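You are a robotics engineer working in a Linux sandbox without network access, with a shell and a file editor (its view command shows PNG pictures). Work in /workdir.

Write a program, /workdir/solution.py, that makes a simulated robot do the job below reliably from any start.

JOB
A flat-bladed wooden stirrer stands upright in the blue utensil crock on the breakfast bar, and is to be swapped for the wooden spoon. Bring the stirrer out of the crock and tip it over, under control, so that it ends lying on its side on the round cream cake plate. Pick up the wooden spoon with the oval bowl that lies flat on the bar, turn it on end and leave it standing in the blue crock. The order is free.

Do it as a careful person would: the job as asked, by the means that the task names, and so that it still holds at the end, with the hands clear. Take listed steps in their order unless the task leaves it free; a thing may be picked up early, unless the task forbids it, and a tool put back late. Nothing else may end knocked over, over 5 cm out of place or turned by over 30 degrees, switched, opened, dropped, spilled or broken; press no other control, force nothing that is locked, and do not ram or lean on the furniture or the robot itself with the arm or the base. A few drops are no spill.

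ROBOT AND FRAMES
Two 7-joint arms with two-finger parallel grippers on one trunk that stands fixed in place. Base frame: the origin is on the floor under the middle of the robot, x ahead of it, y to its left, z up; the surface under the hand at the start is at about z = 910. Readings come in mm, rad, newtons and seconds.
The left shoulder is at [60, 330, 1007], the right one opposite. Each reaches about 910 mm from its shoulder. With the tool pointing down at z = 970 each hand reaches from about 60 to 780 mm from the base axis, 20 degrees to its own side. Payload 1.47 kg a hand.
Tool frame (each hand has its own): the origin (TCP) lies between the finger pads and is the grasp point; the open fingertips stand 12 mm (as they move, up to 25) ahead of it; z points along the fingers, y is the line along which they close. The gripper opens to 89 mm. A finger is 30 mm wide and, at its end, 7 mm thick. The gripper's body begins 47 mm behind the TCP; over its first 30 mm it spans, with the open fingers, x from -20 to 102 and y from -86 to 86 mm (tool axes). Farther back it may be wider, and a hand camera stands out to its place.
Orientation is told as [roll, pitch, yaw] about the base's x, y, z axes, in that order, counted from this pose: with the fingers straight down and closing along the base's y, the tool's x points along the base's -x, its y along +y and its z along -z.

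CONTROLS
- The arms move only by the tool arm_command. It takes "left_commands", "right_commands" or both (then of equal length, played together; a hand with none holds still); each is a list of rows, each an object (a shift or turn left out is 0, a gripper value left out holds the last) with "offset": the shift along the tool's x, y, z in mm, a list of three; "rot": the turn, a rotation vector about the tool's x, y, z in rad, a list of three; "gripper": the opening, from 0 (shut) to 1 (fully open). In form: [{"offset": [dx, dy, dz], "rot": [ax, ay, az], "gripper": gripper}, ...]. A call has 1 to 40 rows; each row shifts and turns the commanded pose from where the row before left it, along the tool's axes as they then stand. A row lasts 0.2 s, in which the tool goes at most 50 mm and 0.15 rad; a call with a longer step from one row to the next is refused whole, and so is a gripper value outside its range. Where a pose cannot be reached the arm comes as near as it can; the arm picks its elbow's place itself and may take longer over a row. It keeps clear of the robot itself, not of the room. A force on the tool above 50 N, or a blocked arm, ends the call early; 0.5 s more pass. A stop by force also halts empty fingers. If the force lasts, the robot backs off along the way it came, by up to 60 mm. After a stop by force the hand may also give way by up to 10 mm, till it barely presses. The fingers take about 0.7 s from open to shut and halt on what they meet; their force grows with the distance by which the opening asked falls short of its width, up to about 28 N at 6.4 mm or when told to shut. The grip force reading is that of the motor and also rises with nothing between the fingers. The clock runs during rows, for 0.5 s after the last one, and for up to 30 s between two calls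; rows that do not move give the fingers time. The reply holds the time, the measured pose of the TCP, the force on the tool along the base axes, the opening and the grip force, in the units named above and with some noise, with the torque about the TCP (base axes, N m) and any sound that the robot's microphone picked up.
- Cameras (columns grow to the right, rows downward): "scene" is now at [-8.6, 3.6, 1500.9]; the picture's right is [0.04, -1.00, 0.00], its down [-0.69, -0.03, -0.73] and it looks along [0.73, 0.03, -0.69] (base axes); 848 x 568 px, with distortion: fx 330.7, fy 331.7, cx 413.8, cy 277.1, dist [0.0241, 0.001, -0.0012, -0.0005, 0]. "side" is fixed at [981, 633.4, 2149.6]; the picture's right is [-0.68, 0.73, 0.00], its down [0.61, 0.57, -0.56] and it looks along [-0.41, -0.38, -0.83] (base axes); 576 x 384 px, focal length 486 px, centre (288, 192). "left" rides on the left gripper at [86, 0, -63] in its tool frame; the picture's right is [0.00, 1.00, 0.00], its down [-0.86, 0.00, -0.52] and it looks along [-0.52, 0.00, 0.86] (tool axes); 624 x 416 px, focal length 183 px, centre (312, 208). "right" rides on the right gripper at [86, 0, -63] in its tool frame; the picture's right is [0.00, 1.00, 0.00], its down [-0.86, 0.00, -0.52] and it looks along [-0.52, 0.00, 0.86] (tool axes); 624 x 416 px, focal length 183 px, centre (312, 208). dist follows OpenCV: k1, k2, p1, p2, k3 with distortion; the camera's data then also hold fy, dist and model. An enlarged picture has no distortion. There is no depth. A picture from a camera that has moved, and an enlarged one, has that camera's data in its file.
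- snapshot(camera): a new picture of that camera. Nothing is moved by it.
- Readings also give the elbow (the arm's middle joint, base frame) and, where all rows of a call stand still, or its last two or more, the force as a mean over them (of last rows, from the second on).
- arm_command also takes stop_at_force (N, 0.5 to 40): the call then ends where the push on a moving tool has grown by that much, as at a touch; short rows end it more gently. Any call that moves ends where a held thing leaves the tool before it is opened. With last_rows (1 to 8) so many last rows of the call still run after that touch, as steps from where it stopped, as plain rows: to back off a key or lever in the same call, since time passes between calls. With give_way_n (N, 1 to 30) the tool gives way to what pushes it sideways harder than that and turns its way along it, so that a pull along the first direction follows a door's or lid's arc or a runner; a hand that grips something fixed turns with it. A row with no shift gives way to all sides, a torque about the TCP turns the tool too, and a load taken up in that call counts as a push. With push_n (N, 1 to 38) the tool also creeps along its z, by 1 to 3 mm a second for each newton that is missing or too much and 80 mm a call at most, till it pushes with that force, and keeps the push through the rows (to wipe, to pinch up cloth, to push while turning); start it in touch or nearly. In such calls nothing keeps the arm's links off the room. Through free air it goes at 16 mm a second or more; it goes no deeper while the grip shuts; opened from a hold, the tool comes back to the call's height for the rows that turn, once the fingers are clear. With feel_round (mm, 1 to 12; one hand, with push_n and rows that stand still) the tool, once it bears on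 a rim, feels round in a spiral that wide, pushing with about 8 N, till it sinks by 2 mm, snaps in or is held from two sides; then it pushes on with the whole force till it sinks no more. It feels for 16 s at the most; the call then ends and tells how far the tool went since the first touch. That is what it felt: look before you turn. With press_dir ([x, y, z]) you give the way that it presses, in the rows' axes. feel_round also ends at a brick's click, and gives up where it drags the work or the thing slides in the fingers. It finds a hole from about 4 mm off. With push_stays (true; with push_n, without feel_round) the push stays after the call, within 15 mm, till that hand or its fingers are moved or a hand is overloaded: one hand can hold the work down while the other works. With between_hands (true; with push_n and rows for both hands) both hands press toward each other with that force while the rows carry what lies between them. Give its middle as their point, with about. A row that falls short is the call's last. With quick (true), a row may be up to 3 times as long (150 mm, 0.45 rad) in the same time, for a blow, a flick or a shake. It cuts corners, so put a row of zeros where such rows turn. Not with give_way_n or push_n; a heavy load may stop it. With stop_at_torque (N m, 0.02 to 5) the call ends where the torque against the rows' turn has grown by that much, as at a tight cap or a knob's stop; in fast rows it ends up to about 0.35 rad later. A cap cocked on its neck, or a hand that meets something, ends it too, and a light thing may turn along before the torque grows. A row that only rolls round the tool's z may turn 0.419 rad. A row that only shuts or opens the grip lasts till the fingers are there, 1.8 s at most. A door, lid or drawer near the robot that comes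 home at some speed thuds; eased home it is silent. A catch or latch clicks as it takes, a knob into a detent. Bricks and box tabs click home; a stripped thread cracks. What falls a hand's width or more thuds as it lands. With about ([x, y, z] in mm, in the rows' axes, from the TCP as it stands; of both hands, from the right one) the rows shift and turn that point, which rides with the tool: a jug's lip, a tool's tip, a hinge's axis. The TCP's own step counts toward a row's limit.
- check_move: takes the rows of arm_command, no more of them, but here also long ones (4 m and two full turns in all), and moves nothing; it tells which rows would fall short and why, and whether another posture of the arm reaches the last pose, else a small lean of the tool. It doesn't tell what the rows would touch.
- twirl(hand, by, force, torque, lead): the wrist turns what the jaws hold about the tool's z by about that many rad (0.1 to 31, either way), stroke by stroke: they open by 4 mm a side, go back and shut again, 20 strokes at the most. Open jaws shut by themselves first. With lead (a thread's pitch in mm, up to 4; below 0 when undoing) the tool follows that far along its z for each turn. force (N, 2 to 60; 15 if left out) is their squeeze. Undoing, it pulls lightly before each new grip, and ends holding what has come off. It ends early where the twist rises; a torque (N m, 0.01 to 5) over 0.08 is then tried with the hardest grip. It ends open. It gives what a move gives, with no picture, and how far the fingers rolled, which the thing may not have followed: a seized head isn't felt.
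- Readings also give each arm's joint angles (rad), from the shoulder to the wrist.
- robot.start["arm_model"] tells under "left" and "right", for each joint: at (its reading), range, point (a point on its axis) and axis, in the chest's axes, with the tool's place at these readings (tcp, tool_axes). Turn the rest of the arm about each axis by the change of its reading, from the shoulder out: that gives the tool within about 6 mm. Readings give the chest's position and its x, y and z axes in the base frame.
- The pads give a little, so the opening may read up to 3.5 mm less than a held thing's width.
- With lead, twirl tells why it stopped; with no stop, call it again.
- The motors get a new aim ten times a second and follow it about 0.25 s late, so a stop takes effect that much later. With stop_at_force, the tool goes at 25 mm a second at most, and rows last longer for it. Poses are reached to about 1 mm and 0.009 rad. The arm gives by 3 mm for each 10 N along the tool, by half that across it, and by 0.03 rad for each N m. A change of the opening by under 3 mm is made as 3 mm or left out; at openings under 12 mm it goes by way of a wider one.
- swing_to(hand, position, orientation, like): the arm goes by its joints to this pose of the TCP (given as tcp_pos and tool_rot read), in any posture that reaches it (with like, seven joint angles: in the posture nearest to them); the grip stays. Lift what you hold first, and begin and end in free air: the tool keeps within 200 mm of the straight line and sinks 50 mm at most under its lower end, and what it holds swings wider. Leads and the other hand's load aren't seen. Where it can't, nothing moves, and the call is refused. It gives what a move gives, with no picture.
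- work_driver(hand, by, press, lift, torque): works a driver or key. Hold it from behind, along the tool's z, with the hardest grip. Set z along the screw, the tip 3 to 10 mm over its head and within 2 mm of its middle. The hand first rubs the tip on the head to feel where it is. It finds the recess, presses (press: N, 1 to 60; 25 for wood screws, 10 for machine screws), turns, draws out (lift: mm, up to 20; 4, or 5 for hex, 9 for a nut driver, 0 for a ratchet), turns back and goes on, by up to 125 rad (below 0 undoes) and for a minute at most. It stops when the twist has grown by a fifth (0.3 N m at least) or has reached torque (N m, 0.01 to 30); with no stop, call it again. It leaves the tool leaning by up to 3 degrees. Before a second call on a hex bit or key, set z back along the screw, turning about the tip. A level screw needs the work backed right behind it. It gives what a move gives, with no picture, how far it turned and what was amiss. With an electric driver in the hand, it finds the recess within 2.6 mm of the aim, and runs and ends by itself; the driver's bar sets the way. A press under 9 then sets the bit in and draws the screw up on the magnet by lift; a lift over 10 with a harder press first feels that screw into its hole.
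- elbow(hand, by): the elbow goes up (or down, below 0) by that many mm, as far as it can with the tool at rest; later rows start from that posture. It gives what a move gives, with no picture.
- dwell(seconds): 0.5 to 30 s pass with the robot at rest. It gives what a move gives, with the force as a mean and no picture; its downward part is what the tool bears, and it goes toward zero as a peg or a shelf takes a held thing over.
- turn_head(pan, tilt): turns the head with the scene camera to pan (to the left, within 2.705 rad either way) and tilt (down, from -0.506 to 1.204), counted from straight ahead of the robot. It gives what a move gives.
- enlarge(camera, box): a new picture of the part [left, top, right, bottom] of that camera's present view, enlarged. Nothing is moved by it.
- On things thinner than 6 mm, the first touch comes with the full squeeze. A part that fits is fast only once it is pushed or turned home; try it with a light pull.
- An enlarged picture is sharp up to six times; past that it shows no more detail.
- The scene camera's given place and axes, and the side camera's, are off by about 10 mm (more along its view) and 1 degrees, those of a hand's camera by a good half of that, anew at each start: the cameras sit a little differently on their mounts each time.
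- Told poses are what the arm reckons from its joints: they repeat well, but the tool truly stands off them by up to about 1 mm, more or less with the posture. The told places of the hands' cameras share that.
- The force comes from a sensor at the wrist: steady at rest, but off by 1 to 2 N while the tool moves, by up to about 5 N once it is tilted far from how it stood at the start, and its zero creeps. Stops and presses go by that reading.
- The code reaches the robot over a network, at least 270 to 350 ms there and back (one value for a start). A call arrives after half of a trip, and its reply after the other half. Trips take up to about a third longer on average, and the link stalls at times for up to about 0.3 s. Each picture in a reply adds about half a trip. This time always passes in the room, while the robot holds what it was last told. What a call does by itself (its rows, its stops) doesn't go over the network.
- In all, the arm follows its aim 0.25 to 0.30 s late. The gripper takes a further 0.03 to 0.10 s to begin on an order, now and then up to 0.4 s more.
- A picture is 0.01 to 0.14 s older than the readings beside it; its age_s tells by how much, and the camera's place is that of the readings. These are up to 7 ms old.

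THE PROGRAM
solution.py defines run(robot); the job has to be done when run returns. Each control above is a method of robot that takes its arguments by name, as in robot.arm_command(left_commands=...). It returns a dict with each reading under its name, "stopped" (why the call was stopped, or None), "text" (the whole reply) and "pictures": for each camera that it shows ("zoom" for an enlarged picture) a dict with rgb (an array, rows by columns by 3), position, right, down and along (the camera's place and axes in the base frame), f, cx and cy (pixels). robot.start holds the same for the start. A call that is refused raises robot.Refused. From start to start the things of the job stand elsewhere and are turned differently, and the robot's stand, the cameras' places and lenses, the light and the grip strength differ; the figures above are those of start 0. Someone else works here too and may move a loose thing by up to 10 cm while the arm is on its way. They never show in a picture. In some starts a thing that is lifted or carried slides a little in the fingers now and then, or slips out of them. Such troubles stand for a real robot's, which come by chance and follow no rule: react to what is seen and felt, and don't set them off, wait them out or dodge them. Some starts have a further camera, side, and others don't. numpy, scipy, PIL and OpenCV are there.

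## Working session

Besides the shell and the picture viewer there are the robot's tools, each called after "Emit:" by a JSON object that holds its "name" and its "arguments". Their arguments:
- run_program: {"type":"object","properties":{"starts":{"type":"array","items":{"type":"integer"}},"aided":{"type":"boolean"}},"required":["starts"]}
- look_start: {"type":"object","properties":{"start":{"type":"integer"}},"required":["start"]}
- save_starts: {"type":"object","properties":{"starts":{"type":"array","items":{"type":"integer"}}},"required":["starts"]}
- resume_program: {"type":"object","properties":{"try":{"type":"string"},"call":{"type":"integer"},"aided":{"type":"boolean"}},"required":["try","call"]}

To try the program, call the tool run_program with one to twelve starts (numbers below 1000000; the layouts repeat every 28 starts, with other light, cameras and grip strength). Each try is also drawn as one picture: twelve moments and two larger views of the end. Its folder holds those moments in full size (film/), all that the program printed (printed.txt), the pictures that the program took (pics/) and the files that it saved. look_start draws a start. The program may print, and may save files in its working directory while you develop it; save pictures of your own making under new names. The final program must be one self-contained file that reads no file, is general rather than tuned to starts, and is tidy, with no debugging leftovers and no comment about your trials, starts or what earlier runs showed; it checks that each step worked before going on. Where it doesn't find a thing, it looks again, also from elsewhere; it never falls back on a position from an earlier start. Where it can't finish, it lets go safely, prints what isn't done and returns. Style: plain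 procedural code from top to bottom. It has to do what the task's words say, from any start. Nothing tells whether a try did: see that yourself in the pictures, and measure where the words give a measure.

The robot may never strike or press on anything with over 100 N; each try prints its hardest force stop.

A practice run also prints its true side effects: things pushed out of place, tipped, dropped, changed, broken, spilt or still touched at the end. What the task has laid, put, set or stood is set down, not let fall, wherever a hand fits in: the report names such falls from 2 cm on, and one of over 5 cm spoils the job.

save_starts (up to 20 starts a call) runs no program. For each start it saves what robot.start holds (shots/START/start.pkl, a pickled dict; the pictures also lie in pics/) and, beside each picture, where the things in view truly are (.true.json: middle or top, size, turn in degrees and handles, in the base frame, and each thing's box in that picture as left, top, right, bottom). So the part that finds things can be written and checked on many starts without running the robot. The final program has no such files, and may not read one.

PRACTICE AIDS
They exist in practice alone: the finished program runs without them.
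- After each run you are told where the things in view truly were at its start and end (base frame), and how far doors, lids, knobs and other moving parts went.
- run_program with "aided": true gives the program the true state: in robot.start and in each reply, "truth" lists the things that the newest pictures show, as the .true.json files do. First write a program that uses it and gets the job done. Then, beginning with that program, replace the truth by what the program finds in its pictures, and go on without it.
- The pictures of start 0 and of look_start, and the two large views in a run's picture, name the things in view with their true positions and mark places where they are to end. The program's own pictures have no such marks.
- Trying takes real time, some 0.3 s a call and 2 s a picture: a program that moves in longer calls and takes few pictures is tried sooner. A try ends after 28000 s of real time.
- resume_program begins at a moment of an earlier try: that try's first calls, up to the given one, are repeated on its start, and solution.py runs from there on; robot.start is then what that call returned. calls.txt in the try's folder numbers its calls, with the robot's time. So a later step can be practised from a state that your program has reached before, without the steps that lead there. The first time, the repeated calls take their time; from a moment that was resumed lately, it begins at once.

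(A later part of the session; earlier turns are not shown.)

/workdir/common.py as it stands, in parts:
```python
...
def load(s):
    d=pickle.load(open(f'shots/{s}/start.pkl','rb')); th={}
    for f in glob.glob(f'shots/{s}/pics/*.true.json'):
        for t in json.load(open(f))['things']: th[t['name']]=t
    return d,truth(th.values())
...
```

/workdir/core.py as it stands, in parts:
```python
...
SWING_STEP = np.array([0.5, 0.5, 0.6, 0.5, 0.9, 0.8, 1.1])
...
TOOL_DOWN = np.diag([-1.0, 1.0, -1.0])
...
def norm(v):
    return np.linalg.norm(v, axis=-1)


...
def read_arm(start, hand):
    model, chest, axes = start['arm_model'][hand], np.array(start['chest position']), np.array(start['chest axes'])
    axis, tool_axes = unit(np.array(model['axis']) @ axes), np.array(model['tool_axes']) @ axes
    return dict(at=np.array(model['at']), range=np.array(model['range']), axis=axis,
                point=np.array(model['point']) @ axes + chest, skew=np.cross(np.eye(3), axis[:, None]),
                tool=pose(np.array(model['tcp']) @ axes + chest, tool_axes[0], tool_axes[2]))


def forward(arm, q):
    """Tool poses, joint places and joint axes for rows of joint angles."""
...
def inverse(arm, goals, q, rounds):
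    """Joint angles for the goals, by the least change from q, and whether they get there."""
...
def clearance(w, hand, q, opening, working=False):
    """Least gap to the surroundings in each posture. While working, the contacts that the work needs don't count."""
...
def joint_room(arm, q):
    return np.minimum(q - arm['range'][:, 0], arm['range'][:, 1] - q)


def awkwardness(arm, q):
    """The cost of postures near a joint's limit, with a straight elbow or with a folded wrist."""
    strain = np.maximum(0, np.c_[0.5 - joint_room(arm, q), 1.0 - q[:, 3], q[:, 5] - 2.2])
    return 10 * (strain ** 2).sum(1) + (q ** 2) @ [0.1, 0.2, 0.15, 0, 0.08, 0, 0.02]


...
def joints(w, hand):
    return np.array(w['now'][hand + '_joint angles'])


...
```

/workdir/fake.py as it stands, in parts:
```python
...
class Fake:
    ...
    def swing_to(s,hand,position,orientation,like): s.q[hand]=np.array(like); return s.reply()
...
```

Emit:
{"name": "resume_program", "arguments": {"try": "020_start6316", "call": 24}}

```text
start 6316: the program ran to its end; ended at 68 s after 19 calls; force stops 0; side effects: none; picture: runs/026_start6316/film.png
truly, at the start (base frame, mm): wooden spatula middle [752.0, 128.0, 1068.0], turned -52.0 degrees; cake plate middle [465.0, -345.0, 919.0], turned 180.0 degrees; wooden spoon middle [485.0, 304.0, 918.0], turned 162.0 degrees; honey pot middle [647.0, -264.0, 975.0], turned 180.0 degrees; oil cruet middle [716.0, -178.0, 985.0], turned 180.0 degrees
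truly, at the end (base frame, mm): wooden spatula middle [752.0, 128.0, 1068.0], turned -52.0 degrees; cake plate middle [465.0, -345.0, 919.0], turned 180.0 degrees; wooden spoon middle [485.0, 304.0, 918.0], turned 162.0 degrees; utensil crock middle [727.0, 169.0, 990.0], turned 82.0 degrees; oil cruet middle [716.0, -178.0, 985.0], turned 180.0 degrees; pepper grinder middle [725.0, -241.0, 979.0], turned 180.0 degrees; honey pot middle [647.0, -264.0, 975.0], turned 180.0 degrees; salt grinder middle [806.0, -222.0, 979.0], turned 180.0 degrees; cruet tray middle [750.0, -265.0, 923.0], turned 180.0 degrees; vinegar cruet middle [839.0, -281.0, 985.0], turned 180.0 degrees; oil pourer middle [773.0, -350.0, 980.0], turned 136.0 degrees
 elbow [ 213.01 -273.57 1255.99] 50.1
like [ 0.03  0.45  0.59  2.07 -0.1  -0.86 -0.05] [ True] got [ 0.04  0.45  0.57  2.07 -0.1  -0.86 -0.04] [226.1, -295.2, 1251.8] model elbow [ 226.49 -296.06 1251.38] 51.4
like [-0.17  0.54  0.86  2.07 -0.03 -0.86 -0.25] [ True] got [-0.14  0.52  0.83  2.07 -0.04 -0.86 -0.22] [240.9, -317.0, 1243.0] model elbow [ 242.87 -320.55 1241.66] 52.8
like [ 0.26  0.41  0.29  2.06 -0.15 -0.88  0.11] [ True] got [ 0.26  0.41  0.29  2.06 -0.15 -0.87  0.11] [213.1, -274.1, 1256.0] model elbow [ 213.01 -273.57 1255.99] 54.4
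like [ 0.51  0.4  -0.01  2.06 -0.2  -0.89  0.26] [ True] got [ 0.51  0.39 -0.01  2.06 -0.2  -0.89  0.26] [200.9, -252.1, 1258.0] model elbow [ 201.41 -252.3  1257.11] 55.9
elbow [ 0.51  0.39 -0.01  2.06 -0.2  -0.89  0.26] [200.8, -252.0, 1257.1] 57.0 None time: 57.0
left_tcp_pos: [399.6, 370.2, 1284.9]
left_tool_rot: [0.201, 0.871, 2.705]
left_force: [-0.7, -1.2, -1.3]
left_wrist_torque: [0.03, -0.21, 0.12]
left_opening: 88.9
left_grasp_force: 0.2
left
elbow [ 0.51  0.39 -0.01  2.06 -0.2  -0.89  0.26] [200.8, -252.0, 1257.1] 58.1 None time: 58.1
left_tcp_pos: [399.6, 370.2, 1284.9]
left_tool_rot: [0.201, 0.871, 2.705]
left_force: [-0.8, -1.4, -1.4]
left_wrist_torque: [0.03, -0.22, 0.13]
left_opening: 88.9
left_grasp_force: 0.2
left
like [ 0.75  0.41 -0.31  2.05 -0.24 -0.91  0.4 ] [ True] got [ 0.75  0.41 -0.31  2.05 -0.24 -0.9   0.4 ] [190.0, -231.0, 1255.9] model elbow [ 190.43 -230.27 1255.24] 59.5
like [ 0.51  0.4  -0.01  2.06 -0.2  -0.89  0.26] [ True] got [ 0.52  0.39 -0.02  2.06 -0.2  -0.89  0.26] [200.0, -251.0, 1257.1] model elbow [ 201.41 -252.3  1257.11] 60.9
like [ 0.26  0.41  0.29  2.06 -0.15 -0.88  0.11] [ True] got [ 0.26  0.41  0.3   2.06 -0.15 -0.87  0.11] [213.0, -274.0, 1256.0] model elbow [ 213.01 -273.57 1255.99] 62.3
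like [ 0.03  0.45  0.59  2.07 -0.1  -0.86 -0.05] [ True] got [ 0.04  0.45  0.58  2.07 -0.1  -0.86 -0.05] [225.2, -295.1, 1252.0] model elbow [ 226.49 -296.06 1251.38] 63.7
like [-0.17  0.54  0.86  2.07 -0.03 -0.86 -0.25] [ True] got [-0.15  0.52  0.84  2.08 -0.04 -0.85 -0.23] [240.1, -318.0, 1243.1] model elbow [ 242.87 -320.55 1241.66] 65.0
like [ 0.26  0.41  0.29  2.06 -0.15 -0.88  0.11] [ True] got [ 0.26  0.41  0.3   2.06 -0.15 -0.87  0.11] [213.0, -273.9, 1255.9] model elbow [ 213.01 -273.57 1255.99] 66.7
like [ 0.51  0.4  -0.01  2.06 -0.2  -0.89  0.26] [ True] got [ 0.51  0.39 -0.01  2.06 -0.2  -0.89  0.26] [201.0, -253.0, 1258.0] model elbow [ 201.41 -252.3  1257.11] 68.1
```

```bash
cd /workdir && cp core.py solution.py && cat >> solution.py <<'E'

def run(robot):
    np.set_printoptions(suppress=True, precision=2, linewidth=200)
    s = robot.start
    arm = read_arm(s, 'right')
    q0 = np.array(s['right_joint angles'])
    qf = np.array([0.26, 0.41, 0.29, 2.06, -0.15, -0.88, 0.11])
    T = [s['time']]
    def go(q, tag=''):
        m = forward(arm, q[None])[0][0]
        ang = Rotation.from_matrix(m[:3, :3] @ TOOL_DOWN).as_euler('xyz')
        try:
            r = robot.swing_to(hand='right', position=m[:3, 3].tolist(), orientation=ang.tolist(), like=q.tolist())
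        except robot.Refused as e:
            print(tag, q, e); return
        g = np.array(r['right_joint angles'])
        print(tag, q, g, 'DEV' if abs(g - q).max() > 0.3 else '', round(r['time'] - T[0], 1)); T[0] = r['time']
    way = forward(arm, np.linspace(q0, qf, 6))[0]
    print(way[:, :3, 3])
    for share in (0.25, 0.5, 0.75, 1.0):
        go(q0 + share * (qf - q0), share)
        go(q0, 'back'); go(q0, 'back')
    for share in (0.25, 0.5, 0.75):
        go(q0 + share * (qf - q0), share)
        go(qf, 'fin')
        go(q0, 'back'); go(q0, 'back')
E
```

```text
(no output)
```

Emit:
{"name": "resume_program", "arguments": {"try": "020_start6316", "call": 23}}

```text
start 6316: the program ran to its end; ended at 87 s after 24 calls; force stops 0; side effects: none; picture: runs/027_start6316/film.png
truly, at the start (base frame, mm): wooden spatula middle [752.0, 128.0, 1068.0], turned -52.0 degrees; cake plate middle [465.0, -345.0, 919.0], turned 180.0 degrees; wooden spoon middle [485.0, 304.0, 918.0], turned 162.0 degrees; honey pot middle [647.0, -264.0, 975.0], turned 180.0 degrees; oil cruet middle [716.0, -178.0, 985.0], turned 180.0 degrees
truly, at the end (base frame, mm): wooden spatula middle [752.0, 128.0, 1068.0], turned -52.0 degrees; cake plate middle [465.0, -345.0, 919.0], turned 180.0 degrees; wooden spoon middle [485.0, 304.0, 918.0], turned 162.0 degrees; oil cruet middle [716.0, -178.0, 985.0], turned 180.0 degrees; utensil crock middle [727.0, 169.0, 990.0], turned 82.0 degrees; pepper grinder middle [725.0, -241.0, 979.0], turned 180.0 degrees; honey pot middle [647.0, -264.0, 975.0], turned 180.0 degrees; salt grinder middle [806.0, -222.0, 979.0], turned 180.0 degrees; cruet tray middle [750.0, -265.0, 923.0], turned 180.0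 degrees; oil pourer middle [773.0, -350.0, 980.0], turned 136.0 degrees; vinegar cruet middle [839.0, -281.0, 985.0], turned 180.0 degrees
633.06  -19.15 1148.91]
 [ 643.96   -9.59 1145.39]
 [ 648.79    2.95 1139.18]
 [ 647.19   17.7  1130.14]
 [ 638.98   33.65 1118.24]]
0.25 [ 0.11  0.09  0.44  2.12  0.19 -0.32 -0.28] [ 0.01  0.09  0.55  2.12  0.22 -0.32 -0.32]  1.2
back [ 0.06 -0.02  0.49  2.14  0.3  -0.14 -0.41] [ 0.04 -0.02  0.51  2.15  0.27 -0.14 -0.39]  1.3
back [ 0.06 -0.02  0.49  2.14  0.3  -0.14 -0.41] [ 0.04 -0.02  0.5   2.14  0.29 -0.14 -0.41]  1.0
0.5 [ 0.16  0.2   0.39  2.1   0.07 -0.51 -0.15] [ 0.14  0.2   0.41  2.1   0.07 -0.51 -0.15]  1.4
back [ 0.06 -0.02  0.49  2.14  0.3  -0.14 -0.41] [ 0.17 -0.02  0.36  2.15  0.13 -0.14 -0.26]  1.5
back [ 0.06 -0.02  0.49  2.14  0.3  -0.14 -0.41] [ 0.17 -0.02  0.36  2.15  0.13 -0.14 -0.26]  1.2
0.75 [ 0.21  0.3   0.34  2.08 -0.04 -0.69 -0.02] [-0.46  0.77  1.43  2.02  0.44 -0.81 -1.03] DEV 2.4
back [ 0.06 -0.02  0.49  2.14  0.3  -0.14 -0.41] [-0.06 -0.02  0.62  2.14  0.36 -0.13 -0.47]  2.9
back [ 0.06 -0.02  0.49  2.14  0.3  -0.14 -0.41] [-0.06 -0.02  0.62  2.14  0.36 -0.13 -0.47]  1.0
1.0 [ 0.26  0.41  0.29  2.06 -0.15 -0.88  0.11] [ 1.43  1.07 -1.51  1.96 -0.34 -1.12  1.44] DEV 4.1
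back [ 0.06 -0.02  0.49  2.14  0.3  -0.14 -0.41] [ 0.49 -0.02  0.02  2.15  0.04 -0.14 -0.19] DEV 4.1
back [ 0.06 -0.02  0.49  2.14  0.3  -0.14 -0.41] [ 0.48 -0.02  0.04  2.15  0.09 -0.14 -0.23] DEV 1.6
0.25 [ 0.11  0.09  0.44  2.12  0.19 -0.32 -0.28] [ 0.17  0.09  0.36  2.13  0.1  -0.33 -0.2 ]  1.6
fin [ 0.26  0.41  0.29  2.06 -0.15 -0.88  0.11] [ 1.42  1.07 -1.51  1.96 -0.33 -1.13  1.44] DEV 3.5
back [ 0.06 -0.02  0.49  2.14  0.3  -0.14 -0.41] [ 0.25 -0.02  0.28  2.15  0.18 -0.14 -0.3 ]  3.6
back [ 0.06 -0.02  0.49  2.14  0.3  -0.14 -0.41] [ 0.25 -0.02  0.28  2.15  0.18 -0.14 -0.3 ]  1.3
0.5 [ 0.16  0.2   0.39  2.1   0.07 -0.51 -0.15] [ 0.19  0.19  0.35  2.1   0.06 -0.5  -0.13]  1.4
fin [ 0.26  0.41  0.29  2.06 -0.15 -0.88  0.11] [ 0.26  0.41  0.29  2.06 -0.16 -0.87  0.11]  1.5
back [ 0.06 -0.02  0.49  2.14  0.3  -0.14 -0.41] [ 0.13 -0.02  0.4   2.15  0.18 -0.14 -0.3 ]  1.8
back [ 0.06 -0.02  0.49  2.14  0.3  -0.14 -0.41] [ 0.13 -0.02  0.4   2.15  0.18 -0.14 -0.31]  1.2
0.75 [ 0.21  0.3   0.34  2.08 -0.04 -0.69 -0.02] [-0.46  0.76  1.43  2.02  0.46 -0.81 -1.04] DEV 3.0
fin [ 0.26  0.41  0.29  2.06 -0.15 -0.88  0.11] [-0.43  0.92  1.41  2.06  0.18 -0.89 -0.89] DEV 2.1
back [ 0.06 -0.02  0.49  2.14  0.3  -0.14 -0.41] [ 0.01 -0.02  0.54  2.14  0.3  -0.13 -0.42]  2.9
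back [ 0.06 -0.02  0.49  2.14  0.3  -0.14 -0.41] [ 0.01 -0.02  0.54  2.14  0.3  -0.13 -0.42]  1.0
```

```bash
cd /workdir && grep -v '^$' runs/026_start6316/printed.txt | head -7 | cut -c1-220; echo; cat runs/027_start6316/printed.txt
```

```text
like [ 1.31  0.69 -1.11  2.01 -0.33 -1.01  0.95] [ True] got [ 1.27  0.64 -1.04  2.01 -0.33 -0.99  0.88] [160.9, -156.0, 1225.9] model elbow [ 157.79 -145.32 1218.89] 43.2
like [ 1.18  0.56 -0.89  2.02 -0.31 -0.97  0.75] [ True] got [ 1.24  0.61 -0.98  2.02 -0.32 -0.98  0.83] [164.0, -164.2, 1231.1] model elbow [ 167.48 -175.34 1237.44] 44.3
like [ 0.99  0.47 -0.61  2.04 -0.27 -0.93  0.56] [ True] got [ 0.94  0.45 -0.56  2.04 -0.27 -0.93  0.53] [180.9, -210.0, 1251.0] model elbow [ 179.16 -205.17 1249.48] 45.8
like [ 0.75  0.41 -0.31  2.05 -0.24 -0.91  0.4 ] [ True] got [ 0.75  0.41 -0.31  2.05 -0.23 -0.91  0.4 ] [190.9, -230.0, 1255.0] model elbow [ 190.43 -230.27 1255.24] 47.1
like [ 0.51  0.4  -0.01  2.06 -0.2  -0.89  0.26] [ True] got [ 0.52  0.4  -0.02  2.06 -0.2  -0.89  0.27] [201.0, -251.1, 1256.9] model elbow [ 201.41 -252.3  1257.11] 48.7
like [ 0.26  0.41  0.29  2.06 -0.15 -0.88  0.11] [ True] got [ 0.26  0.41  0.3   2.06 -0.15 -0.87  0.11] [212.9, -274.2, 1255.9] model elbow [ 213.01 -273.57 1255.99] 50.1
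like [ 0.03  0.45  0.59  2.07 -0.1  -0.86 -0.05] [ True] got [ 0.04  0.45  0.57  2.07 -0.1  -0.86 -0.04] [226.1, -295.2, 1251.8] model elbow [ 226.49 -296.06 1251.38] 51.4

[[ 616.57  -25.29 1149.88]
 [ 633.06  -19.15 1148.91]
 [ 643.96   -9.59 1145.39]
 [ 648.79    2.95 1139.18]
 [ 647.19   17.7  1130.14]
 [ 638.98   33.65 1118.24]]
0.25 [ 0.11  0.09  0.44  2.12  0.19 -0.32 -0.28] [ 0.01  0.09  0.55  2.12  0.22 -0.32 -0.32]  1.2
back [ 0.06 -0.02  0.49  2.14  0.3  -0.14 -0.41] [ 0.04 -0.02  0.51  2.15  0.27 -0.14 -0.39]  1.3
back [ 0.06 -0.02  0.49  2.14  0.3  -0.14 -0.41] [ 0.04 -0.02  0.5   2.14  0.29 -0.14 -0.41]  1.0
0.5 [ 0.16  0.2   0.39  2.1   0.07 -0.51 -0.15] [ 0.14  0.2   0.41  2.1   0.07 -0.51 -0.15]  1.4
back [ 0.06 -0.02  0.49  2.14  0.3  -0.14 -0.41] [ 0.17 -0.02  0.36  2.15  0.13 -0.14 -0.26]  1.5
back [ 0.06 -0.02  0.49  2.14  0.3  -0.14 -0.41] [ 0.17 -0.02  0.36  2.15  0.13 -0.14 -0.26]  1.2
0.75 [ 0.21  0.3   0.34  2.08 -0.04 -0.69 -0.02] [-0.46  0.77  1.43  2.02  0.44 -0.81 -1.03] DEV 2.4
back [ 0.06 -0.02  0.49  2.14  0.3  -0.14 -0.41] [-0.06 -0.02  0.62  2.14  0.36 -0.13 -0.47]  2.9
back [ 0.06 -0.02  0.49  2.14  0.3  -0.14 -0.41] [-0.06 -0.02  0.62  2.14  0.36 -0.13 -0.47]  1.0
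1.0 [ 0.26  0.41  0.29  2.06 -0.15 -0.88  0.11] [ 1.43  1.07 -1.51  1.96 -0.34 -1.12  1.44] DEV 4.1
back [ 0.06 -0.02  0.49  2.14  0.3  -0.14 -0.41] [ 0.49 -0.02  0.02  2.15  0.04 -0.14 -0.19] DEV 4.1
back [ 0.06 -0.02  0.49  2.14  0.3  -0.14 -0.41] [ 0.48 -0.02  0.04  2.15  0.09 -0.14 -0.23] DEV 1.6
0.25 [ 0.11  0.09  0.44  2.12  0.19 -0.32 -0.28] [ 0.17  0.09  0.36  2.13  0.1  -0.33 -0.2 ]  1.6
fin [ 0.26  0.41  0.29  2.06 -0.15 -0.88  0.11] [ 1.42  1.07 -1.51  1.96 -0.33 -1.13  1.44] DEV 3.5
back [ 0.06 -0.02  0.49  2.14  0.3  -0.14 -0.41] [ 0.25 -0.02  0.28  2.15  0.18 -0.14 -0.3 ]  3.6
back [ 0.06 -0.02  0.49  2.14  0.3  -0.14 -0.41] [ 0.25 -0.02  0.28  2.15  0.18 -0.14 -0.3 ]  1.3
0.5 [ 0.16  0.2   0.39  2.1   0.07 -0.51 -0.15] [ 0.19  0.19  0.35  2.1   0.06 -0.5  -0.13]  1.4
fin [ 0.26  0.41  0.29  2.06 -0.15 -0.88  0.11] [ 0.26  0.41  0.29  2.06 -0.16 -0.87  0.11]  1.5
back [ 0.06 -0.02  0.49  2.14  0.3  -0.14 -0.41] [ 0.13 -0.02  0.4   2.15  0.18 -0.14 -0.3 ]  1.8
back [ 0.06 -0.02  0.49  2.14  0.3  -0.14 -0.41] [ 0.13 -0.02  0.4   2.15  0.18 -0.14 -0.31]  1.2
0.75 [ 0.21  0.3   0.34  2.08 -0.04 -0.69 -0.02] [-0.46  0.76  1.43  2.02  0.46 -0.81 -1.04] DEV 3.0
fin [ 0.26  0.41  0.29  2.06 -0.15 -0.88  0.11] [-0.43  0.92  1.41  2.06  0.18 -0.89 -0.89] DEV 2.1
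back [ 0.06 -0.02  0.49  2.14  0.3  -0.14 -0.41] [ 0.01 -0.02  0.54  2.14  0.3  -0.13 -0.42]  2.9
back [ 0.06 -0.02  0.49  2.14  0.3  -0.14 -0.41] [ 0.01 -0.02  0.54  2.14  0.3  -0.13 -0.42]  1.0
```

```bash
cd /workdir && cat > exp_swing.py <<'E'

def run(robot):
    import pickle
    np.set_printoptions(suppress=True, precision=2, linewidth=200)
    start = robot.start
    w = dict(robot=robot, now=dict(start), arm={hand: read_arm(start, hand) for hand in ('left', 'right')}, bias={}, holder=None, at_crock=False,
             crock=np.array([727., 169.]), plate=np.array([465., -345.]), standing=None)
    w.update(corner=np.array([325.0, -480.0]), clutter=(np.array([750., -265.]), 156, 1060))
    log = []
    rng = np.random.default_rng(int(abs(start['right_tcp_pos'][0]) * 10))
    hand = 'right'; arm = w['arm'][hand]
    w['now'].update(robot.swing_to(hand='left', position=[300, 550, 1350], orientation=[0, 0, 0]))
    while len(log) < 400:
        here = joints(w, hand)
        qs = here + rng.uniform(-1, 1, (300, 7)) * SWING_STEP * rng.uniform(0.3, 1.1)
        t = forward(arm, qs)[0]
        p = t[:, :3, 3]
        ok = (p[:, 2] > 1260) & (p[:, 2] < 1550) & (p[:, 0] > 330) & (p[:, 1] > -380) & (joint_room(arm, qs).min(1) > 0.25) & (clearance(w, hand, qs, 88) > 30) & (qs[:, 3] > 0.8)
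        cost = awkwardness(arm, qs) + rng.exponential(1.0, 300) * 2 + 100 * ~ok + np.maximum(0, 1300 - p[:, 2]) / 50
        i = cost.argmin()
        q, m = qs[i], t[i]
        ang = Rotation.from_matrix(m[:3, :3] @ TOOL_DOWN).as_euler('xyz')
        t0 = w['now']['time']
        try:
            r = robot.swing_to(hand=hand, position=m[:3, 3].tolist(), orientation=ang.tolist(), like=q.tolist())
            w['now'].update(r); g = joints(w, hand)
        except robot.Refused as e:
            print('refused', here, q, e); g = q * np.nan
        log.append((here, q, g, w['now']['time'] - t0))
        if abs(g - q).max() > 0.3: print(len(log), here, q, g)
    pickle.dump((arm, log), open('sw.pkl', 'wb'))
E
cat core.py exp_swing.py > solution.py
```

```text
(no output)
```

Emit:
{"name": "run_program", "arguments": {"starts": [6316,16,44,72], "aided": true}}

```text
start 6316: the program ran to its end; ended at 768 s after 401 calls; force stops 0; side effects: none; picture: runs/028_start6316/film.png
truly, at the start (base frame, mm): wooden spatula middle [752.0, 128.0, 1068.0], turned -52.0 degrees; cake plate middle [465.0, -345.0, 919.0], turned 180.0 degrees; wooden spoon middle [485.0, 304.0, 918.0], turned 162.0 degrees; honey pot middle [647.0, -264.0, 975.0], turned 180.0 degrees; oil cruet middle [716.0, -178.0, 985.0], turned 180.0 degrees
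truly, at the end (base frame, mm): wooden spatula middle [752.0, 128.0, 1068.0], turned -52.0 degrees; cake plate middle [465.0, -345.0, 919.0], turned 180.0 degrees; wooden spoon middle [485.0, 304.0, 918.0], turned 162.0 degrees
truly, parts that move: pod chamber lid turns from 0 (shut) to 85 (open) degrees: -0 at the start, -0 to -0 on the way, -0 at the end; cup size dial turns from -50 (shut) to 50 (open) degrees: -0 at the start, -0 to -0 on the way, -0 at the end; frother button slides from 0 (shut) to 2 (open) mm: -0 at the start, -0 to -0 on the way, -0 at the end
refused [-0.09 -0.3   0.59  1.29  0.39  1.35  0.35] [-0.18  0.22  0.64  1.34  0.82  0.54  0.22] it found no way there; nothing moved
88 [ 0.15  0.01  0.09  1.53  0.27 -0.37  0.47] [-0.16 -0.18  0.13  1.83 -0.33 -0.21  1.14] [-0.03 -0.18  0.09  1.84  0.12 -0.21  0.68]
refused [ 0.26 -0.36  0.13  1.16 -0.28  1.52  0.38] [ 0.33  0.14 -0.03  1.09  0.19  0.68  0.54] it found no way there; nothing moved
refused [ 0.1  -0.11 -0.05  1.04  0.53  2.05 -0.24] [-0.14  0.32  0.38  1.2   1.3   2.23 -1.05] it found no way there; nothing moved
118 [ 0.08 -0.07 -0.14  1.2   0.69  2.24 -0.53] [-0.04  0.3   0.33  0.94  0.86  1.77 -1.58] [ 0.17  0.29  0.01  0.93  0.98  1.82 -1.61]
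120 [ 0.26  0.23 -0.15  1.05  1.11  2.13 -1.81] [ 0.19 -0.03  0.36  1.22  0.58  1.73 -1.97] [ 0.55 -0.02  0.02  1.22  0.56  1.72 -1.97]
refused [ 0.28  0.03  0.01  1.02  0.4   1.22 -0.19] [ 0.2   0.35  0.15  1.01 -0.35  0.59 -0.89] it found no way there; nothing moved
228 [ 0.3  -0.4   0.05  1.99 -0.18 -0.13  0.93] [ 0.27 -0.36  0.13  1.89  0.01 -0.2   0.22] [ 0.23 -0.36  0.08  1.87 -0.42 -0.2   0.64]
249 [ 0.15  0.28  0.    1.1  -0.14  0.59  0.31] [ 0.41  0.12  0.55  1.6  -0.3  -0.23 -0.25] [ 0.58  0.15  0.25  1.42 -1.22 -0.2   0.7 ]
250 [ 0.58  0.15  0.25  1.42 -1.22 -0.2   0.7 ] [ 0.47  0.42  0.04  1.24 -0.3  -0.99  1.1 ] [ 1.03  0.56 -0.96  1.22 -0.08 -1.04  1.54]
refused [0.4  0.11 0.44 0.96 0.24 1.2  0.22] [-0.1   0.14  0.25  1.15 -0.26  0.67 -0.42] it found no way there; nothing moved
321 [ 0.12 -0.03  0.37  1.22 -0.1   0.94  1.01] [ 0.11 -0.12  0.27  1.59 -0.89  0.47  1.47] [ 0.44 -0.11 -0.02  1.59 -0.96  0.5   1.52]
333 [-0.47 -0.22  0.43  1.1   0.35  1.54  0.17] [-0.1   0.04  0.02  0.99  0.53  2.05  0.03] [-0.41  0.04  0.35  1.    0.51  2.03  0.04]
342 [-0.17 -0.07  0.43  1.9  -0.24 -0.27  1.46] [ 0.24 -0.    0.04  1.61 -0.28 -0.05  0.93] [-0.08 -0.    0.35  1.6  -0.3  -0.04  0.95]
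397 [ 0.2   0.06  0.32  1.41 -0.55  0.42  0.83] [ 0.2   0.33  0.29  1.29  0.23 -0.02  0.3 ] [ 0.46  0.33 -0.01  1.24  0.7   0.03 -0.08]

start 16: the program ran to its end; ended at 769 s after 401 calls; force stops 0; side effects: none; picture: runs/028_start16/film.png
truly, at the start (base frame, mm): wooden spatula middle [752.0, 128.0, 1068.0], turned -52.0 degrees; cake plate middle [465.0, -345.0, 919.0], turned 180.0 degrees; wooden spoon middle [485.0, 304.0, 918.0], turned 162.0 degrees; pot of utensils top [727.0, 169.0, 920.0], turned 82.0 degrees
truly, at the end (base frame, mm): wooden spatula middle [752.0, 128.0, 1068.0], turned -52.0 degrees; cake plate middle [465.0, -345.0, 919.0], turned 180.0 degrees; wooden spoon middle [485.0, 304.0, 918.0], turned 162.0 degrees; pot of utensils top [727.0, 169.0, 920.0], turned 82.0 degrees; honey pot middle [647.0, -264.0, 975.0], turned 180.0 degrees; pepper grinder middle [725.0, -241.0, 979.0], turned 180.0 degrees; oil pourer middle [773.0, -350.0, 980.0], turned 136.0 degrees
truly, parts that move: pod chamber lid turns from 0 (shut) to 85 (open) degrees: -0 at the start, -0 to -0 on the way, -0 at the end
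refused [ 0.61 -0.15  0.04  1.01 -0.67  2.04 -1.57] [ 0.61  0.17 -0.31  1.02 -1.    1.55 -2.18] it found no way there; nothing moved
19 [-0.63 -0.33  0.78  1.32  0.05  0.86 -0.37] [-0.41 -0.11  0.45  1.44 -0.15  0.35  0.11] [-1.6  -0.56  1.12  1.36  1.07  0.59 -0.56]
46 [-0.36  0.11  0.53  1.23  0.32  1.07  0.95] [-0.12 -0.02  0.1   1.42  0.86  0.97  1.57] [-0.46 -0.02  0.43  1.42  0.87  0.98  1.56]
97 [ 0.5   0.2  -0.1   1.25  0.35  0.73  0.49] [ 0.3  -0.02  0.4   1.65  0.1   0.38  0.66] [ 0.68 -0.02  0.02  1.65  0.08  0.38  0.67]
114 [-0.16 -0.02  0.47  1.61 -0.07  0.32  0.01] [ 0.19  0.02  0.07  1.61 -0.36  0.2   0.06] [-0.18  0.02  0.44  1.61 -0.38  0.21  0.07]
222 [ 0.03  0.12  0.21  1.55 -0.82  0.03 -0.15] [ 0.11  0.53  0.1   1.28  0.11 -0.43 -0.64] [ 0.59  0.59 -0.64  0.93  2.59  0.07 -2.73]
239 [ 0.11 -0.08  0.    1.33  0.27  1.19  0.07] [-0.23  0.04  0.25  1.02  0.27  0.93 -0.42] [ 0.06  0.04 -0.05  1.02  0.29  0.94 -0.43]
246 [ 0.33 -0.03  0.2   1.44  0.01  0.84  0.03] [ 0.21 -0.03 -0.14  1.72  0.04  0.08  0.62] [ 2.61 -0.64 -1.49  0.9   1.64 -0.93 -1.88]
248 [ 2.52 -0.51 -1.41  0.94  1.58 -0.72 -1.89] [ 2.12 -0.34 -1.25  1.41  0.99 -0.11 -0.94] [ 0.86 -0.03 -0.38  1.33  1.67  0.2  -1.2 ]
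280 [-0.33  0.48  0.61  1.17  0.33 -0.2  -0.3 ] [ 0.19  0.42  1.04  1.6  -0.08 -0.94  0.5 ] [ 0.04  0.86  1.71  1.61 -0.09 -0.9  -0.19]
296 [ 0.23 -0.01  0.42  1.45 -0.48  0.27 -1.42] [ 0.48  0.28  0.11  1.38 -0.03 -0.23 -1.47] [ 0.51  0.3  -0.09  1.28 -0.8  -0.22 -0.63]
301 [ 0.26  0.1   0.26  1.28 -0.27  0.56  0.65] [ 0.72  0.32  0.01  1.31  0.25 -0.22 -0.1 ] [ 0.94  0.37 -0.14  1.09  1.33 -0.13 -1.14]
317 [ 0.33  0.19 -0.24  1.6  -0.24 -0.27 -1.82] [ 0.38 -0.02 -0.48  1.76 -0.3  -0.34 -1.01] [ 0.04 -0.01 -0.15  1.76 -0.32 -0.34 -0.99]
394 [ 0.16  0.05  0.21  1.12 -0.66  0.98  0.79] [-0.01  0.32 -0.05  0.97 -0.32  0.27 -0.19] [-0.35  0.35  0.45  0.93 -0.7   0.33  0.  ]

start 44: the program ran to its end; ended at 775 s after 401 calls; force stops 0; side effects: none; picture: runs/028_start44/film.png
truly, at the start (base frame, mm): wooden spatula middle [752.0, 128.0, 1068.0], turned -52.0 degrees; cake plate middle [465.0, -345.0, 919.0], turned 180.0 degrees; wooden spoon middle [485.0, 304.0, 918.0], turned 162.0 degrees; honey pot middle [647.0, -264.0, 975.0], turned 180.0 degrees; oil cruet middle [716.0, -178.0, 985.0], turned 180.0 degrees
truly, at the end (base frame, mm): wooden spatula middle [752.0, 128.0, 1068.0], turned -52.0 degrees; cake plate middle [465.0, -345.0, 919.0], turned 180.0 degrees; wooden spoon middle [485.0, 304.0, 918.0], turned 162.0 degrees; honey pot middle [647.0, -264.0, 975.0], turned 180.0 degrees; pepper grinder middle [725.0, -241.0, 979.0], turned 180.0 degrees
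truly, parts that move: pod chamber lid turns from 0 (shut) to 85 (open) degrees: -0 at the start, -0 to -0 on the way, -0 at the end; cup size dial turns from -50 (shut) to 50 (open) degrees: -0 at the start, -0 to -0 on the way, -0 at the end; frother button slides from 0 (shut) to 2 (open) mm: -0 at the start, -0 to -0 on the way, -0 at the end
1 [ 0.61 -0.14  0.02  1.44  0.    1.84 -2.51] [ 1.01 -0.01 -0.2   1.15 -0.19  1.16 -1.84] [ 0.65 -0.01  0.15  1.14 -0.19  1.17 -1.84]
refused [ 0.49  0.17  0.04  1.    0.18  1.14 -1.36] [ 0.19  0.25  0.3   1.14  0.35  0.67 -1.92] it found no way there; nothing moved
40 [ 0.41  0.01  0.05  1.95 -0.39 -0.89 -0.89] [ 0.33 -0.03  0.59  2.02  0.17 -1.02 -0.49] [ 0.64 -0.03  0.29  2.02  0.17 -1.02 -0.51]
54 [ 0.34 -0.18  0.18  2.2  -0.07 -0.56 -0.01] [ 0.19 -0.21  0.15  2.41  0.06 -1.05 -0.51] [ 1.01 -0.24 -0.56  2.4   0.13 -1.07 -0.73]
110 [ 0.24 -0.24 -0.25  1.89  0.2   0.23 -0.43] [-0.04 -0.07  0.16  1.95  0.14 -0.34 -0.69] [-1.63 -0.36  1.26  1.78 -1.02 -0.51  0.78]
205 [ 0.01 -0.24  0.31  2.03 -0.85 -0.76 -0.28] [ 0.02 -0.12 -0.17  2.2  -0.22 -1.05  0.81] [ 0.92  0.24 -1.4   1.98 -0.41 -1.48  1.44]
224 [ 0.41 -0.   -0.2   1.45 -0.38  0.62 -0.11] [ 0.32 -0.14  0.41  1.83 -0.11 -0.05  0.34] [-0.73 -0.53  1.21  1.67  1.45  0.29 -0.78]
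264 [ 0.04 -0.04 -0.02  1.27 -0.03  0.63 -0.57] [ 0.27  0.15 -0.15  1.27  0.9   0.09 -0.24] [-2.04 -0.42  1.73  1.2   1.58  0.4  -0.46]
265 [-2.04 -0.42  1.73  1.2   1.58  0.4  -0.46] [-1.75 -0.87  1.2   1.61  1.68 -0.   -0.24] [-1.65 -0.29  1.69  1.52  1.41 -0.55 -0.57]
refused [ 0.25 -0.47  0.26  1.52 -0.2   1.32 -1.27] [-0.15 -0.06  0.19  1.52 -1.01  0.53 -0.26] it found no way there; nothing moved

start 72: the program ran to its end; ended at 805 s after 401 calls; force stops 0; side effects: none; picture: runs/028_start72/film.png
truly, at the start (base frame, mm): wooden spatula middle [752.0, 128.0, 1068.0], turned -52.0 degrees; cake plate middle [465.0, -345.0, 919.0], turned 180.0 degrees; wooden spoon middle [485.0, 304.0, 918.0], turned 162.0 degrees
truly, at the end (base frame, mm): wooden spatula middle [752.0, 128.0, 1068.0], turned -52.0 degrees; cake plate middle [465.0, -345.0, 919.0], turned 180.0 degrees; wooden spoon middle [485.0, 304.0, 918.0], turned 162.0 degrees; pod chamber lid middle [994.0, -533.0, 1215.0], turned to -0.0 degrees (shut 0.0, open 85.0); oil pourer middle [773.0, -350.0, 980.0], turned 136.0 degrees; pepper grinder middle [725.0, -241.0, 979.0], turned 180.0 degrees; salt grinder middle [806.0, -222.0, 979.0], turned 180.0 degrees; vinegar cruet middle [839.0, -281.0, 985.0], turned 180.0 degrees; honey pot middle [647.0, -264.0, 975.0], turned 180.0 degrees; frother jug middle [853.0, -535.0, 1034.0], turned 160.0 degrees; oil cruet middle [716.0, -178.0, 985.0], turned 180.0 degrees; cup size dial middle [980.0, -645.0, 1214.0], turned to -0.0 degrees (shut -50.0, open 50.0); cruet tray middle [750.0, -265.0, 923.0], turned 180.0 degrees
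truly, parts that move: pod chamber lid turns from 0 (shut) to 85 (open) degrees: -0 at the start, -0 to -0 on the way, -0 at the end; frother button slides from 0 (shut) to 2 (open) mm: -0 at the start, -0 to -0 on the way, -0 at the end; cup size dial turns from -50 (shut) to 50 (open) degrees: -0 at the start, -0 to -0 on the way, -0 at the end
0.41 -0.18 -0.  ] [ 0.67  0.09 -0.28  1.75 -0.08 -0.18 -0.33]
119 [ 0.19 -0.04  0.04  1.16  0.02  1.5   0.87] [-0.11 -0.03  0.4   1.05 -0.07  1.86  0.61] [ 0.22 -0.03  0.08  1.06 -0.09  1.86  0.62]
refused [ 0.11 -0.2  -0.08  1.24 -0.08  1.52  0.3 ] [-0.21  0.18  0.29  1.07  0.13  0.97  0.48] it found no way there; nothing moved
128 [-0.01 -0.19  0.09  1.23  0.63  1.51 -0.03] [ 0.34  0.05 -0.17  1.08  0.03  1.45 -0.51] [ 0.02  0.04  0.16  1.09  0.    1.45 -0.49]
144 [ 0.46  0.1   0.06  1.38 -0.44  0.01  1.  ] [ 0.36  0.03 -0.32  1.64  0.14 -0.52  0.99] [ 1.15  0.55 -1.86  1.54 -0.58 -0.64  2.43]
146 [ 1.26  0.27 -1.35  1.77 -0.74 -0.55  1.29] [ 1.08  0.37 -1.07  1.81 -0.29 -0.79  1.28] [-1.49 -0.25  1.66  1.66  2.88  0.41 -1.94]
170 [ 0.11 -0.18  0.16  1.48 -0.58  1.26 -2.35] [ 0.1  -0.24  0.32  1.72 -1.26  1.5  -1.7 ] [ 0.58  0.45 -0.2   0.77  1.9  -1.59  1.18]
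186 [ 0.13  0.01  0.39  1.31 -0.24  0.37  0.84] [-0.13  0.1   0.72  1.71  0.16 -0.48  1.31] [-0.53  0.52  1.68  1.56  0.72 -0.65  0.19]
199 [ 0.24 -0.46  0.05  2.26  0.09 -0.1  -0.21] [ 0.2  -0.37 -0.14  1.96  0.47 -0.21 -0.67] [ 0.16 -0.37 -0.18  1.99  0.09 -0.21 -0.3 ]
221 [ 0.29 -0.1  -0.08  1.58  0.63  0.58 -0.95] [ 0.47 -0.04  0.16  1.74  0.25  0.01 -0.79] [-0.82 -0.15  1.41  1.67  0.89  0.08 -1.29]
239 [0.12 0.14 0.46 1.42 0.02 0.41 0.86] [ 0.08  0.16  0.11  1.58  0.37 -0.05  1.14] [ 0.49  0.19 -0.3   1.52  0.81 -0.01  0.78]
259 [ 0.1  -0.08  0.22  1.7   0.13 -0.11 -0.36] [-0.04 -0.03  0.61  1.34  0.29  0.48 -1.17] [ 0.31 -0.03  0.27  1.34  0.25  0.47 -1.15]
286 [-0.62 -0.02  0.66  1.97 -0.04 -0.48 -0.13] [-0.16  0.35  0.41  1.85 -0.45 -1.12  0.06] [-1.26  0.53  1.78  1.89  2.66  0.67  2.88]
287 [-1.26  0.53  1.78  1.89  2.66  0.67  2.88] [-1.44  0.15  1.65  1.76  2.22  0.6   2.42] [-1.29  0.46  1.78  1.9   2.65  0.69  2.93]
302 [-0.21 -0.34  0.53  1.49  1.32  1.36 -1.32] [ 0.19  0.08  0.09  1.46  1.62  1.22 -1.12] [-0.19  0.09  0.5   1.45  1.58  1.19 -1.11]
309 [ 0.26 -0.2   0.58  1.58  0.05  0.74 -0.36] [ 0.42 -0.29  0.11  2.    0.03  0.13 -0.65] [ 1.58 -0.65 -0.55  1.79 -1.15  0.77  0.12]
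345 [ 0.34 -0.12  0.52  1.42 -0.12  0.41  0.33] [ 0.59 -0.06  0.06  1.73  0.24 -0.34 -0.13] [-0.8   0.24  1.84  1.56  0.97 -0.48 -1.15]
346 [-0.8   0.24  1.84  1.56  0.97 -0.48 -1.15] [-0.58 -0.15  1.43  1.83  0.3  -0.8  -1.92] [ 1.41 -0.27 -0.42  1.74 -2.75  0.55  0.79]
391 [ 0.   -0.12  0.18  1.23  0.02  1.42 -0.93] [ 0.01  0.19  0.53  1.1   0.22  0.9  -0.46] [ 0.72  0.18 -0.36  1.08  0.5   0.95 -0.58]
```

```bash
cd /workdir && cat > t30.py <<'E'
import pickle, glob, numpy as np
from core import *
np.set_printoptions(suppress=True, precision=2, linewidth=220)
rows = []
for f in sorted(glob.glob('runs/028_*/**/sw.pkl', recursive=True)):
    arm, log = pickle.load(open(f, 'rb'))
    for a, q, g, dt in log:
        way = np.linspace(a, q, 21)
        tool, pts, axes = forward(arm, way)
        p = tool[:, :3, 3]
        sink = min(p[0, 2], p[-1, 2]) - p[:, 2].min()
        L = norm(p[-1] - p[0])
        off = norm(p - np.linspace(p[0], p[-1], 21)).max()
        J = np.concatenate([np.cross(axes, tool[:, None, :3, 3] - pts) / 300, axes], 2)
        sv = np.linalg.svd(J, compute_uv=False)[:, -1]
        turn = norm(Rotation.from_matrix(tool[0, :3, :3].T @ tool[-1, :3, :3]).as_rotvec())
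        if np.isnan(g).any(): el = -1
        else: el = norm(forward(arm, g[None])[1][0, 3] - pts[-1, 3])
        lc, ok = inverse(arm, tool[-1:], a[None], 30)
        rows.append((el, abs(g - q).max(), sink, L, off, turn, sv[0], sv.min(), sv[-1], abs(lc[0] - q).max(), dt, a, q, g, pts[-1, 3], p[-1], tool[-1, :3, 2]))
F = np.array([r[:11] for r in rows])
pickle.dump(rows, open('rows.pkl', 'wb'))
bad = (F[:, 0] > 45) | (F[:, 0] < 0)
print(len(F), bad.sum())
print('el dev sink L off turn sv0 svmin svend lc dt')
print(np.percentile(F[~bad], [1, 10, 50, 90, 99], axis=0))
for r, b in zip(rows, bad):
    if b: print(np.array(r[:11]), np.round(r[15]), r[16])
E
python t30.py
```

```text
1600 33
el dev sink L off turn sv0 svmin svend lc dt
[[  0.14   0.     0.    28.74   0.94   0.11   0.04   0.01   0.04   0.     1.3 ]
 [  0.49   0.01   0.    67.55   2.87   0.26   0.11   0.07   0.11   0.02   1.4 ]
 [  1.38   0.03   0.   151.62   9.31   0.55   0.23   0.2    0.22   0.14   1.8 ]
 [  3.28   0.14   0.   278.17  25.05   1.05   0.31   0.29   0.31   0.39   2.5 ]
 [  9.7    0.35   5.39 411.99  45.07   1.46   0.38   0.34   0.38   0.87   2.9 ]]
[ -1.      nan   0.26 219.26  11.37   0.76   0.21   0.21   0.21   0.19   0.  ] [ 603. -354. 1411.] [ 0.48 -0.75 -0.45]
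[127.54   1.22   0.   171.32  15.21   0.57   0.2    0.2    0.2    0.41   3.  ] [ 650. -284. 1504.] [ 0.99 -0.02 -0.11]
[ 58.99   2.48   0.   133.88  27.06   0.55   0.09   0.08   0.17   1.3    4.9 ] [ 825. -216. 1344.] [0.97 0.14 0.18]
[149.09   2.5    0.   290.6   27.88   1.03   0.29   0.11   0.11   0.22   4.8 ] [ 708. -285. 1365.] [ 0.98  0.08 -0.19]
[ 78.14   1.26   0.   179.26  48.02   0.53   0.08   0.06   0.17   1.41   2.9 ] [ 609.  -79. 1531.] [0.74 0.61 0.28]
[102.44   0.69   0.   632.05  89.13   1.3    0.13   0.13   0.3    0.24   3.1 ] [ 426.  179. 1463.] [0.44 0.65 0.62]
[-1.     nan  0.   97.29 10.04  0.44  0.19  0.19  0.23  0.23  0.  ] [ 676.   -5. 1377.] [ 0.67  0.62 -0.41]
[ 47.76   0.82   0.   143.8    8.     0.6    0.15   0.15   0.29   0.08   2.  ] [ 541. -167. 1333.] [0.87 0.26 0.41]
[82.9   1.59  0.   86.52  7.    0.52  0.2   0.04  0.06  0.06  3.1 ] [ 683. -275. 1353.] [1.   0.07 0.02]
[ 83.99   1.22   0.   390.95  36.33   1.67   0.2    0.2    0.31   0.1    3.1 ] [ 583. -367. 1393.] [0.86 0.04 0.5 ]
[127.64   1.56   0.   374.03  35.3    0.95   0.28   0.08   0.08   0.17   4.  ] [ 503.  100. 1391.] [ 0.75  0.66 -0.08]
[74.35  2.31  0.   83.82 27.81  1.28  0.28  0.12  0.12  0.22  3.2 ] [ 726. -280. 1489.] [0.98 0.19 0.1 ]
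[139.77   0.58  23.41 131.28  55.13   0.67   0.22   0.08   0.08   0.34   2.9 ] [ 636. -370. 1455.] [ 0.87 -0.43  0.25]
[ -1.      nan   0.   331.84  32.96   0.95   0.31   0.27   0.27   0.25   0.  ] [ 681. -346. 1417.] [ 0.91 -0.39 -0.16]
[ -1.      nan   0.   302.05  41.05   0.8    0.23   0.22   0.22   0.15   0.  ] [ 684.  -26. 1353.] [ 0.6   0.76 -0.25]
[ -1.      nan   0.   283.9   22.09   0.68   0.23   0.22   0.23   0.01   0.  ] [ 674. -120. 1467.] [ 0.86  0.39 -0.32]
[ -1.      nan  11.39 135.59  42.45   1.49   0.22   0.22   0.29   0.52   0.  ] [ 393.  -55. 1329.] [-0.75  0.64 -0.16]
[ -1.      nan   0.   206.72  23.47   1.27   0.2    0.19   0.21   0.18   0.  ] [ 757. -134. 1398.] [ 0.93  0.14 -0.34]
[ 60.15   1.     0.   263.28  38.39   1.31   0.02   0.02   0.29   0.22   2.4 ] [ 562.   23. 1528.] [0.43 0.51 0.75]
[ -1.      nan   2.52 485.76  54.5    1.16   0.16   0.16   0.24   0.15   0.  ] [ 714. -276. 1441.] [ 0.93 -0.01 -0.36]
[126.99   2.74   0.   207.62  17.92   0.91   0.1    0.05   0.22   1.76   3.8 ] [ 671. -123. 1378.] [0.87 0.38 0.31]
[ -1.      nan   0.   378.4   35.7    0.89   0.24   0.24   0.25   0.17   0.  ] [ 617.  -15. 1467.] [ 0.75  0.63 -0.21]
[ -1.      nan   0.   104.51  10.82   0.8    0.27   0.16   0.16   0.33   0.  ] [ 760. -241. 1409.] [ 0.97  0.21 -0.08]
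[ -1.      nan   0.   200.79  17.97   0.5    0.25   0.2    0.2    0.42   0.  ] [ 701. -283. 1388.] [ 0.79  0.19 -0.58]
[113.3    1.54   0.   347.6   32.29   0.75   0.09   0.03   0.13   0.41   4.  ] [ 666. -322. 1507.] [ 0.92 -0.02  0.4 ]
[59.93  3.21  0.   31.67  9.56  0.4   0.14  0.14  0.24  0.18  5.3 ] [ 701. -128. 1325.] [0.91 0.33 0.25]
[195.9    3.16  11.38  67.45  17.85   0.72   0.31   0.31   0.37   0.12   8.1 ] [ 525. -352. 1357.] [ 0.47 -0.85 -0.23]
[96.02  1.12  0.   79.68 26.69  0.99  0.2   0.03  0.11  0.35  3.2 ] [ 626.  -21. 1433.] [0.85 0.46 0.25]
[126.05   3.11   0.   175.17  22.46   0.67   0.11   0.11   0.37   0.35   4.4 ] [ 659. -118. 1319.] [0.72 0.51 0.47]
[77.49  0.5   0.   78.99  2.99  1.3   0.32  0.11  0.11  0.01  2.  ] [ 694. -182. 1324.] [0.77 0.59 0.26]
[152.03   1.18   0.   210.76  15.59   0.41   0.26   0.18   0.18   0.19   2.5 ] [ 554.  -34. 1339.] [ 0.84  0.48 -0.27]
[ 55.93   1.78   0.   185.72  22.12   0.45   0.21   0.03   0.06   0.48   2.7 ] [ 561.    9. 1476.] [0.82 0.53 0.23]
[101.56   3.05   1.91 159.15  17.8    1.86   0.15   0.03   0.09   0.32   5.2 ] [ 428.   97. 1485.] [0.65 0.54 0.53]
```

```bash
cd /workdir && cat > t31.py <<'E'
import pickle, glob, numpy as np
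from core import *
np.set_printoptions(suppress=True, precision=2, linewidth=220)
rows = pickle.load(open('rows.pkl', 'rb'))
arm = pickle.load(open(glob.glob('runs/028_*/**/sw.pkl', recursive=True)[0], 'rb'))[0]
el = np.array([r[0] for r in rows]); dev = np.array([r[1] for r in rows])
A = np.array([r[11] for r in rows]); Q = np.array([r[12] for r in rows]); G = np.array([r[13] for r in rows])
bad = (el > 30) | (el < 0)
print(bad.sum())
ta, pa, xa = forward(arm, A); tq, pq, xq = forward(arm, Q)
feat = {}
for i in range(7):
    feat[f'd{i+1}'] = Q[:, i] - A[:, i]; feat[f'a{i+1}'] = A[:, i]; feat[f'q{i+1}'] = Q[:, i]
    feat[f'absq{i+1}'] = abs(Q[:, i]); feat[f'absd{i+1}'] = abs(Q - A)[:, i]
for i in (3, 4, 6):
    for k in range(3): feat[f'dp{i}{"xyz"[k]}'] = (pq - pa)[:, i, k]
for k in range(3):
    feat[f'dt{"xyz"[k]}'] = (tq - ta)[:, k, 3]; feat[f'dz{"xyz"[k]}'] = (tq - ta)[:, k, 2]
sh = pa[:, 1]
feat['reach_oldrot'] = norm(tq[:, :3, 3] + (pa[:, 4] - ta[:, :3, 3]) - sh)
feat['reach'] = norm(pq[:, 4] - sh)
feat['tcp_reach'] = norm(tq[:, :3, 3] - sh)
feat['d_tcp_reach'] = norm(tq[:, :3, 3] - sh) - norm(ta[:, :3, 3] - sh)
def auc(x): 
    r = x.argsort().argsort(); return (r[bad].mean() - (bad.sum() - 1) / 2) / (~bad).sum()
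for k in sorted(feat, key=lambda k: -abs(auc(feat[k]) - 0.5))[:12]:
    print(k, round(auc(feat[k]), 3), np.percentile(feat[k][bad], [0, 10, 50, 90, 100]), np.percentile(feat[k][~bad], [0, 10, 50, 90, 100]))
for k in ('d6', 'reach_oldrot', 'd_tcp_reach'):
    x = feat[k]; e = np.percentile(x, [0, 2, 5, 10, 20, 35, 50, 65, 80, 90, 95, 98, 100])
    print(k, e); print('   ', np.histogram(x[bad], e)[0] / np.histogram(x, e)[0])
E
python t31.py
```

```text
34
dp4z 0.093 [-198.85 -122.18  -81.81  -63.68   41.68] [-209.92  -73.49    1.15   75.97  182.97]
dzz 0.891 [-0.22  0.2   0.32  0.48  0.72] [-0.69 -0.3  -0.    0.29  0.63]
d6 0.126 [-0.84 -0.79 -0.56 -0.12  0.6 ] [-0.84 -0.42 -0.    0.43  0.84]
absd6 0.856 [0.07 0.26 0.57 0.79 0.84] [0.   0.05 0.23 0.53 0.84]
dp6z 0.251 [-147.46  -87.01  -44.04  -25.63   35.53] [-216.66  -90.34    0.83   89.08  187.44]
dp4x 0.729 [-253.33  -31.85   69.28  211.88  253.86] [-287.13  -91.2     3.02   91.06  211.56]
dp6x 0.689 [-301.94  -69.85   72.49  193.81  271.76] [-303.48  -98.38    1.84   98.03  242.21]
d4 0.688 [-0.27 -0.13  0.15  0.4   0.47] [-0.49 -0.25 -0.01  0.25  0.5 ]
absd5 0.675 [0.02 0.11 0.42 0.8  0.93] [0.   0.05 0.25 0.58 0.96]
dp3x 0.669 [-78.32 -39.5   28.55 115.28 150.83] [-143.45  -63.83    0.82   62.36  141.43]
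tcp_reach 0.668 [539.39 655.37 745.97 810.2  844.07] [422.42 573.01 708.15 799.15 874.53]
dtx 0.668 [-382.89  -80.54   67.02  240.52  294.43] [-334.38 -105.12    2.78  111.92  312.15]
d6 [-0.84 -0.68 -0.55 -0.44 -0.29 -0.14 -0.    0.13  0.27  0.43  0.53  0.63  0.84]
    [0.31 0.15 0.11 0.01 0.01 0.   0.   0.01 0.   0.   0.02 0.  ]
reach_oldrot [326.63 398.69 433.02 460.33 494.54 531.67 565.31 593.95 629.38 666.01 697.2  735.95 865.95]
    [0.03 0.   0.   0.01 0.02 0.02 0.01 0.02 0.04 0.06 0.06 0.03]
d_tcp_reach [-216.98 -125.02  -97.39  -71.84  -44.68  -20.12    2.01   22.82   49.58   73.7    97.78  132.24  240.58]
    [0.   0.   0.03 0.01 0.02 0.02 0.02 0.01 0.04 0.   0.04 0.16]
```

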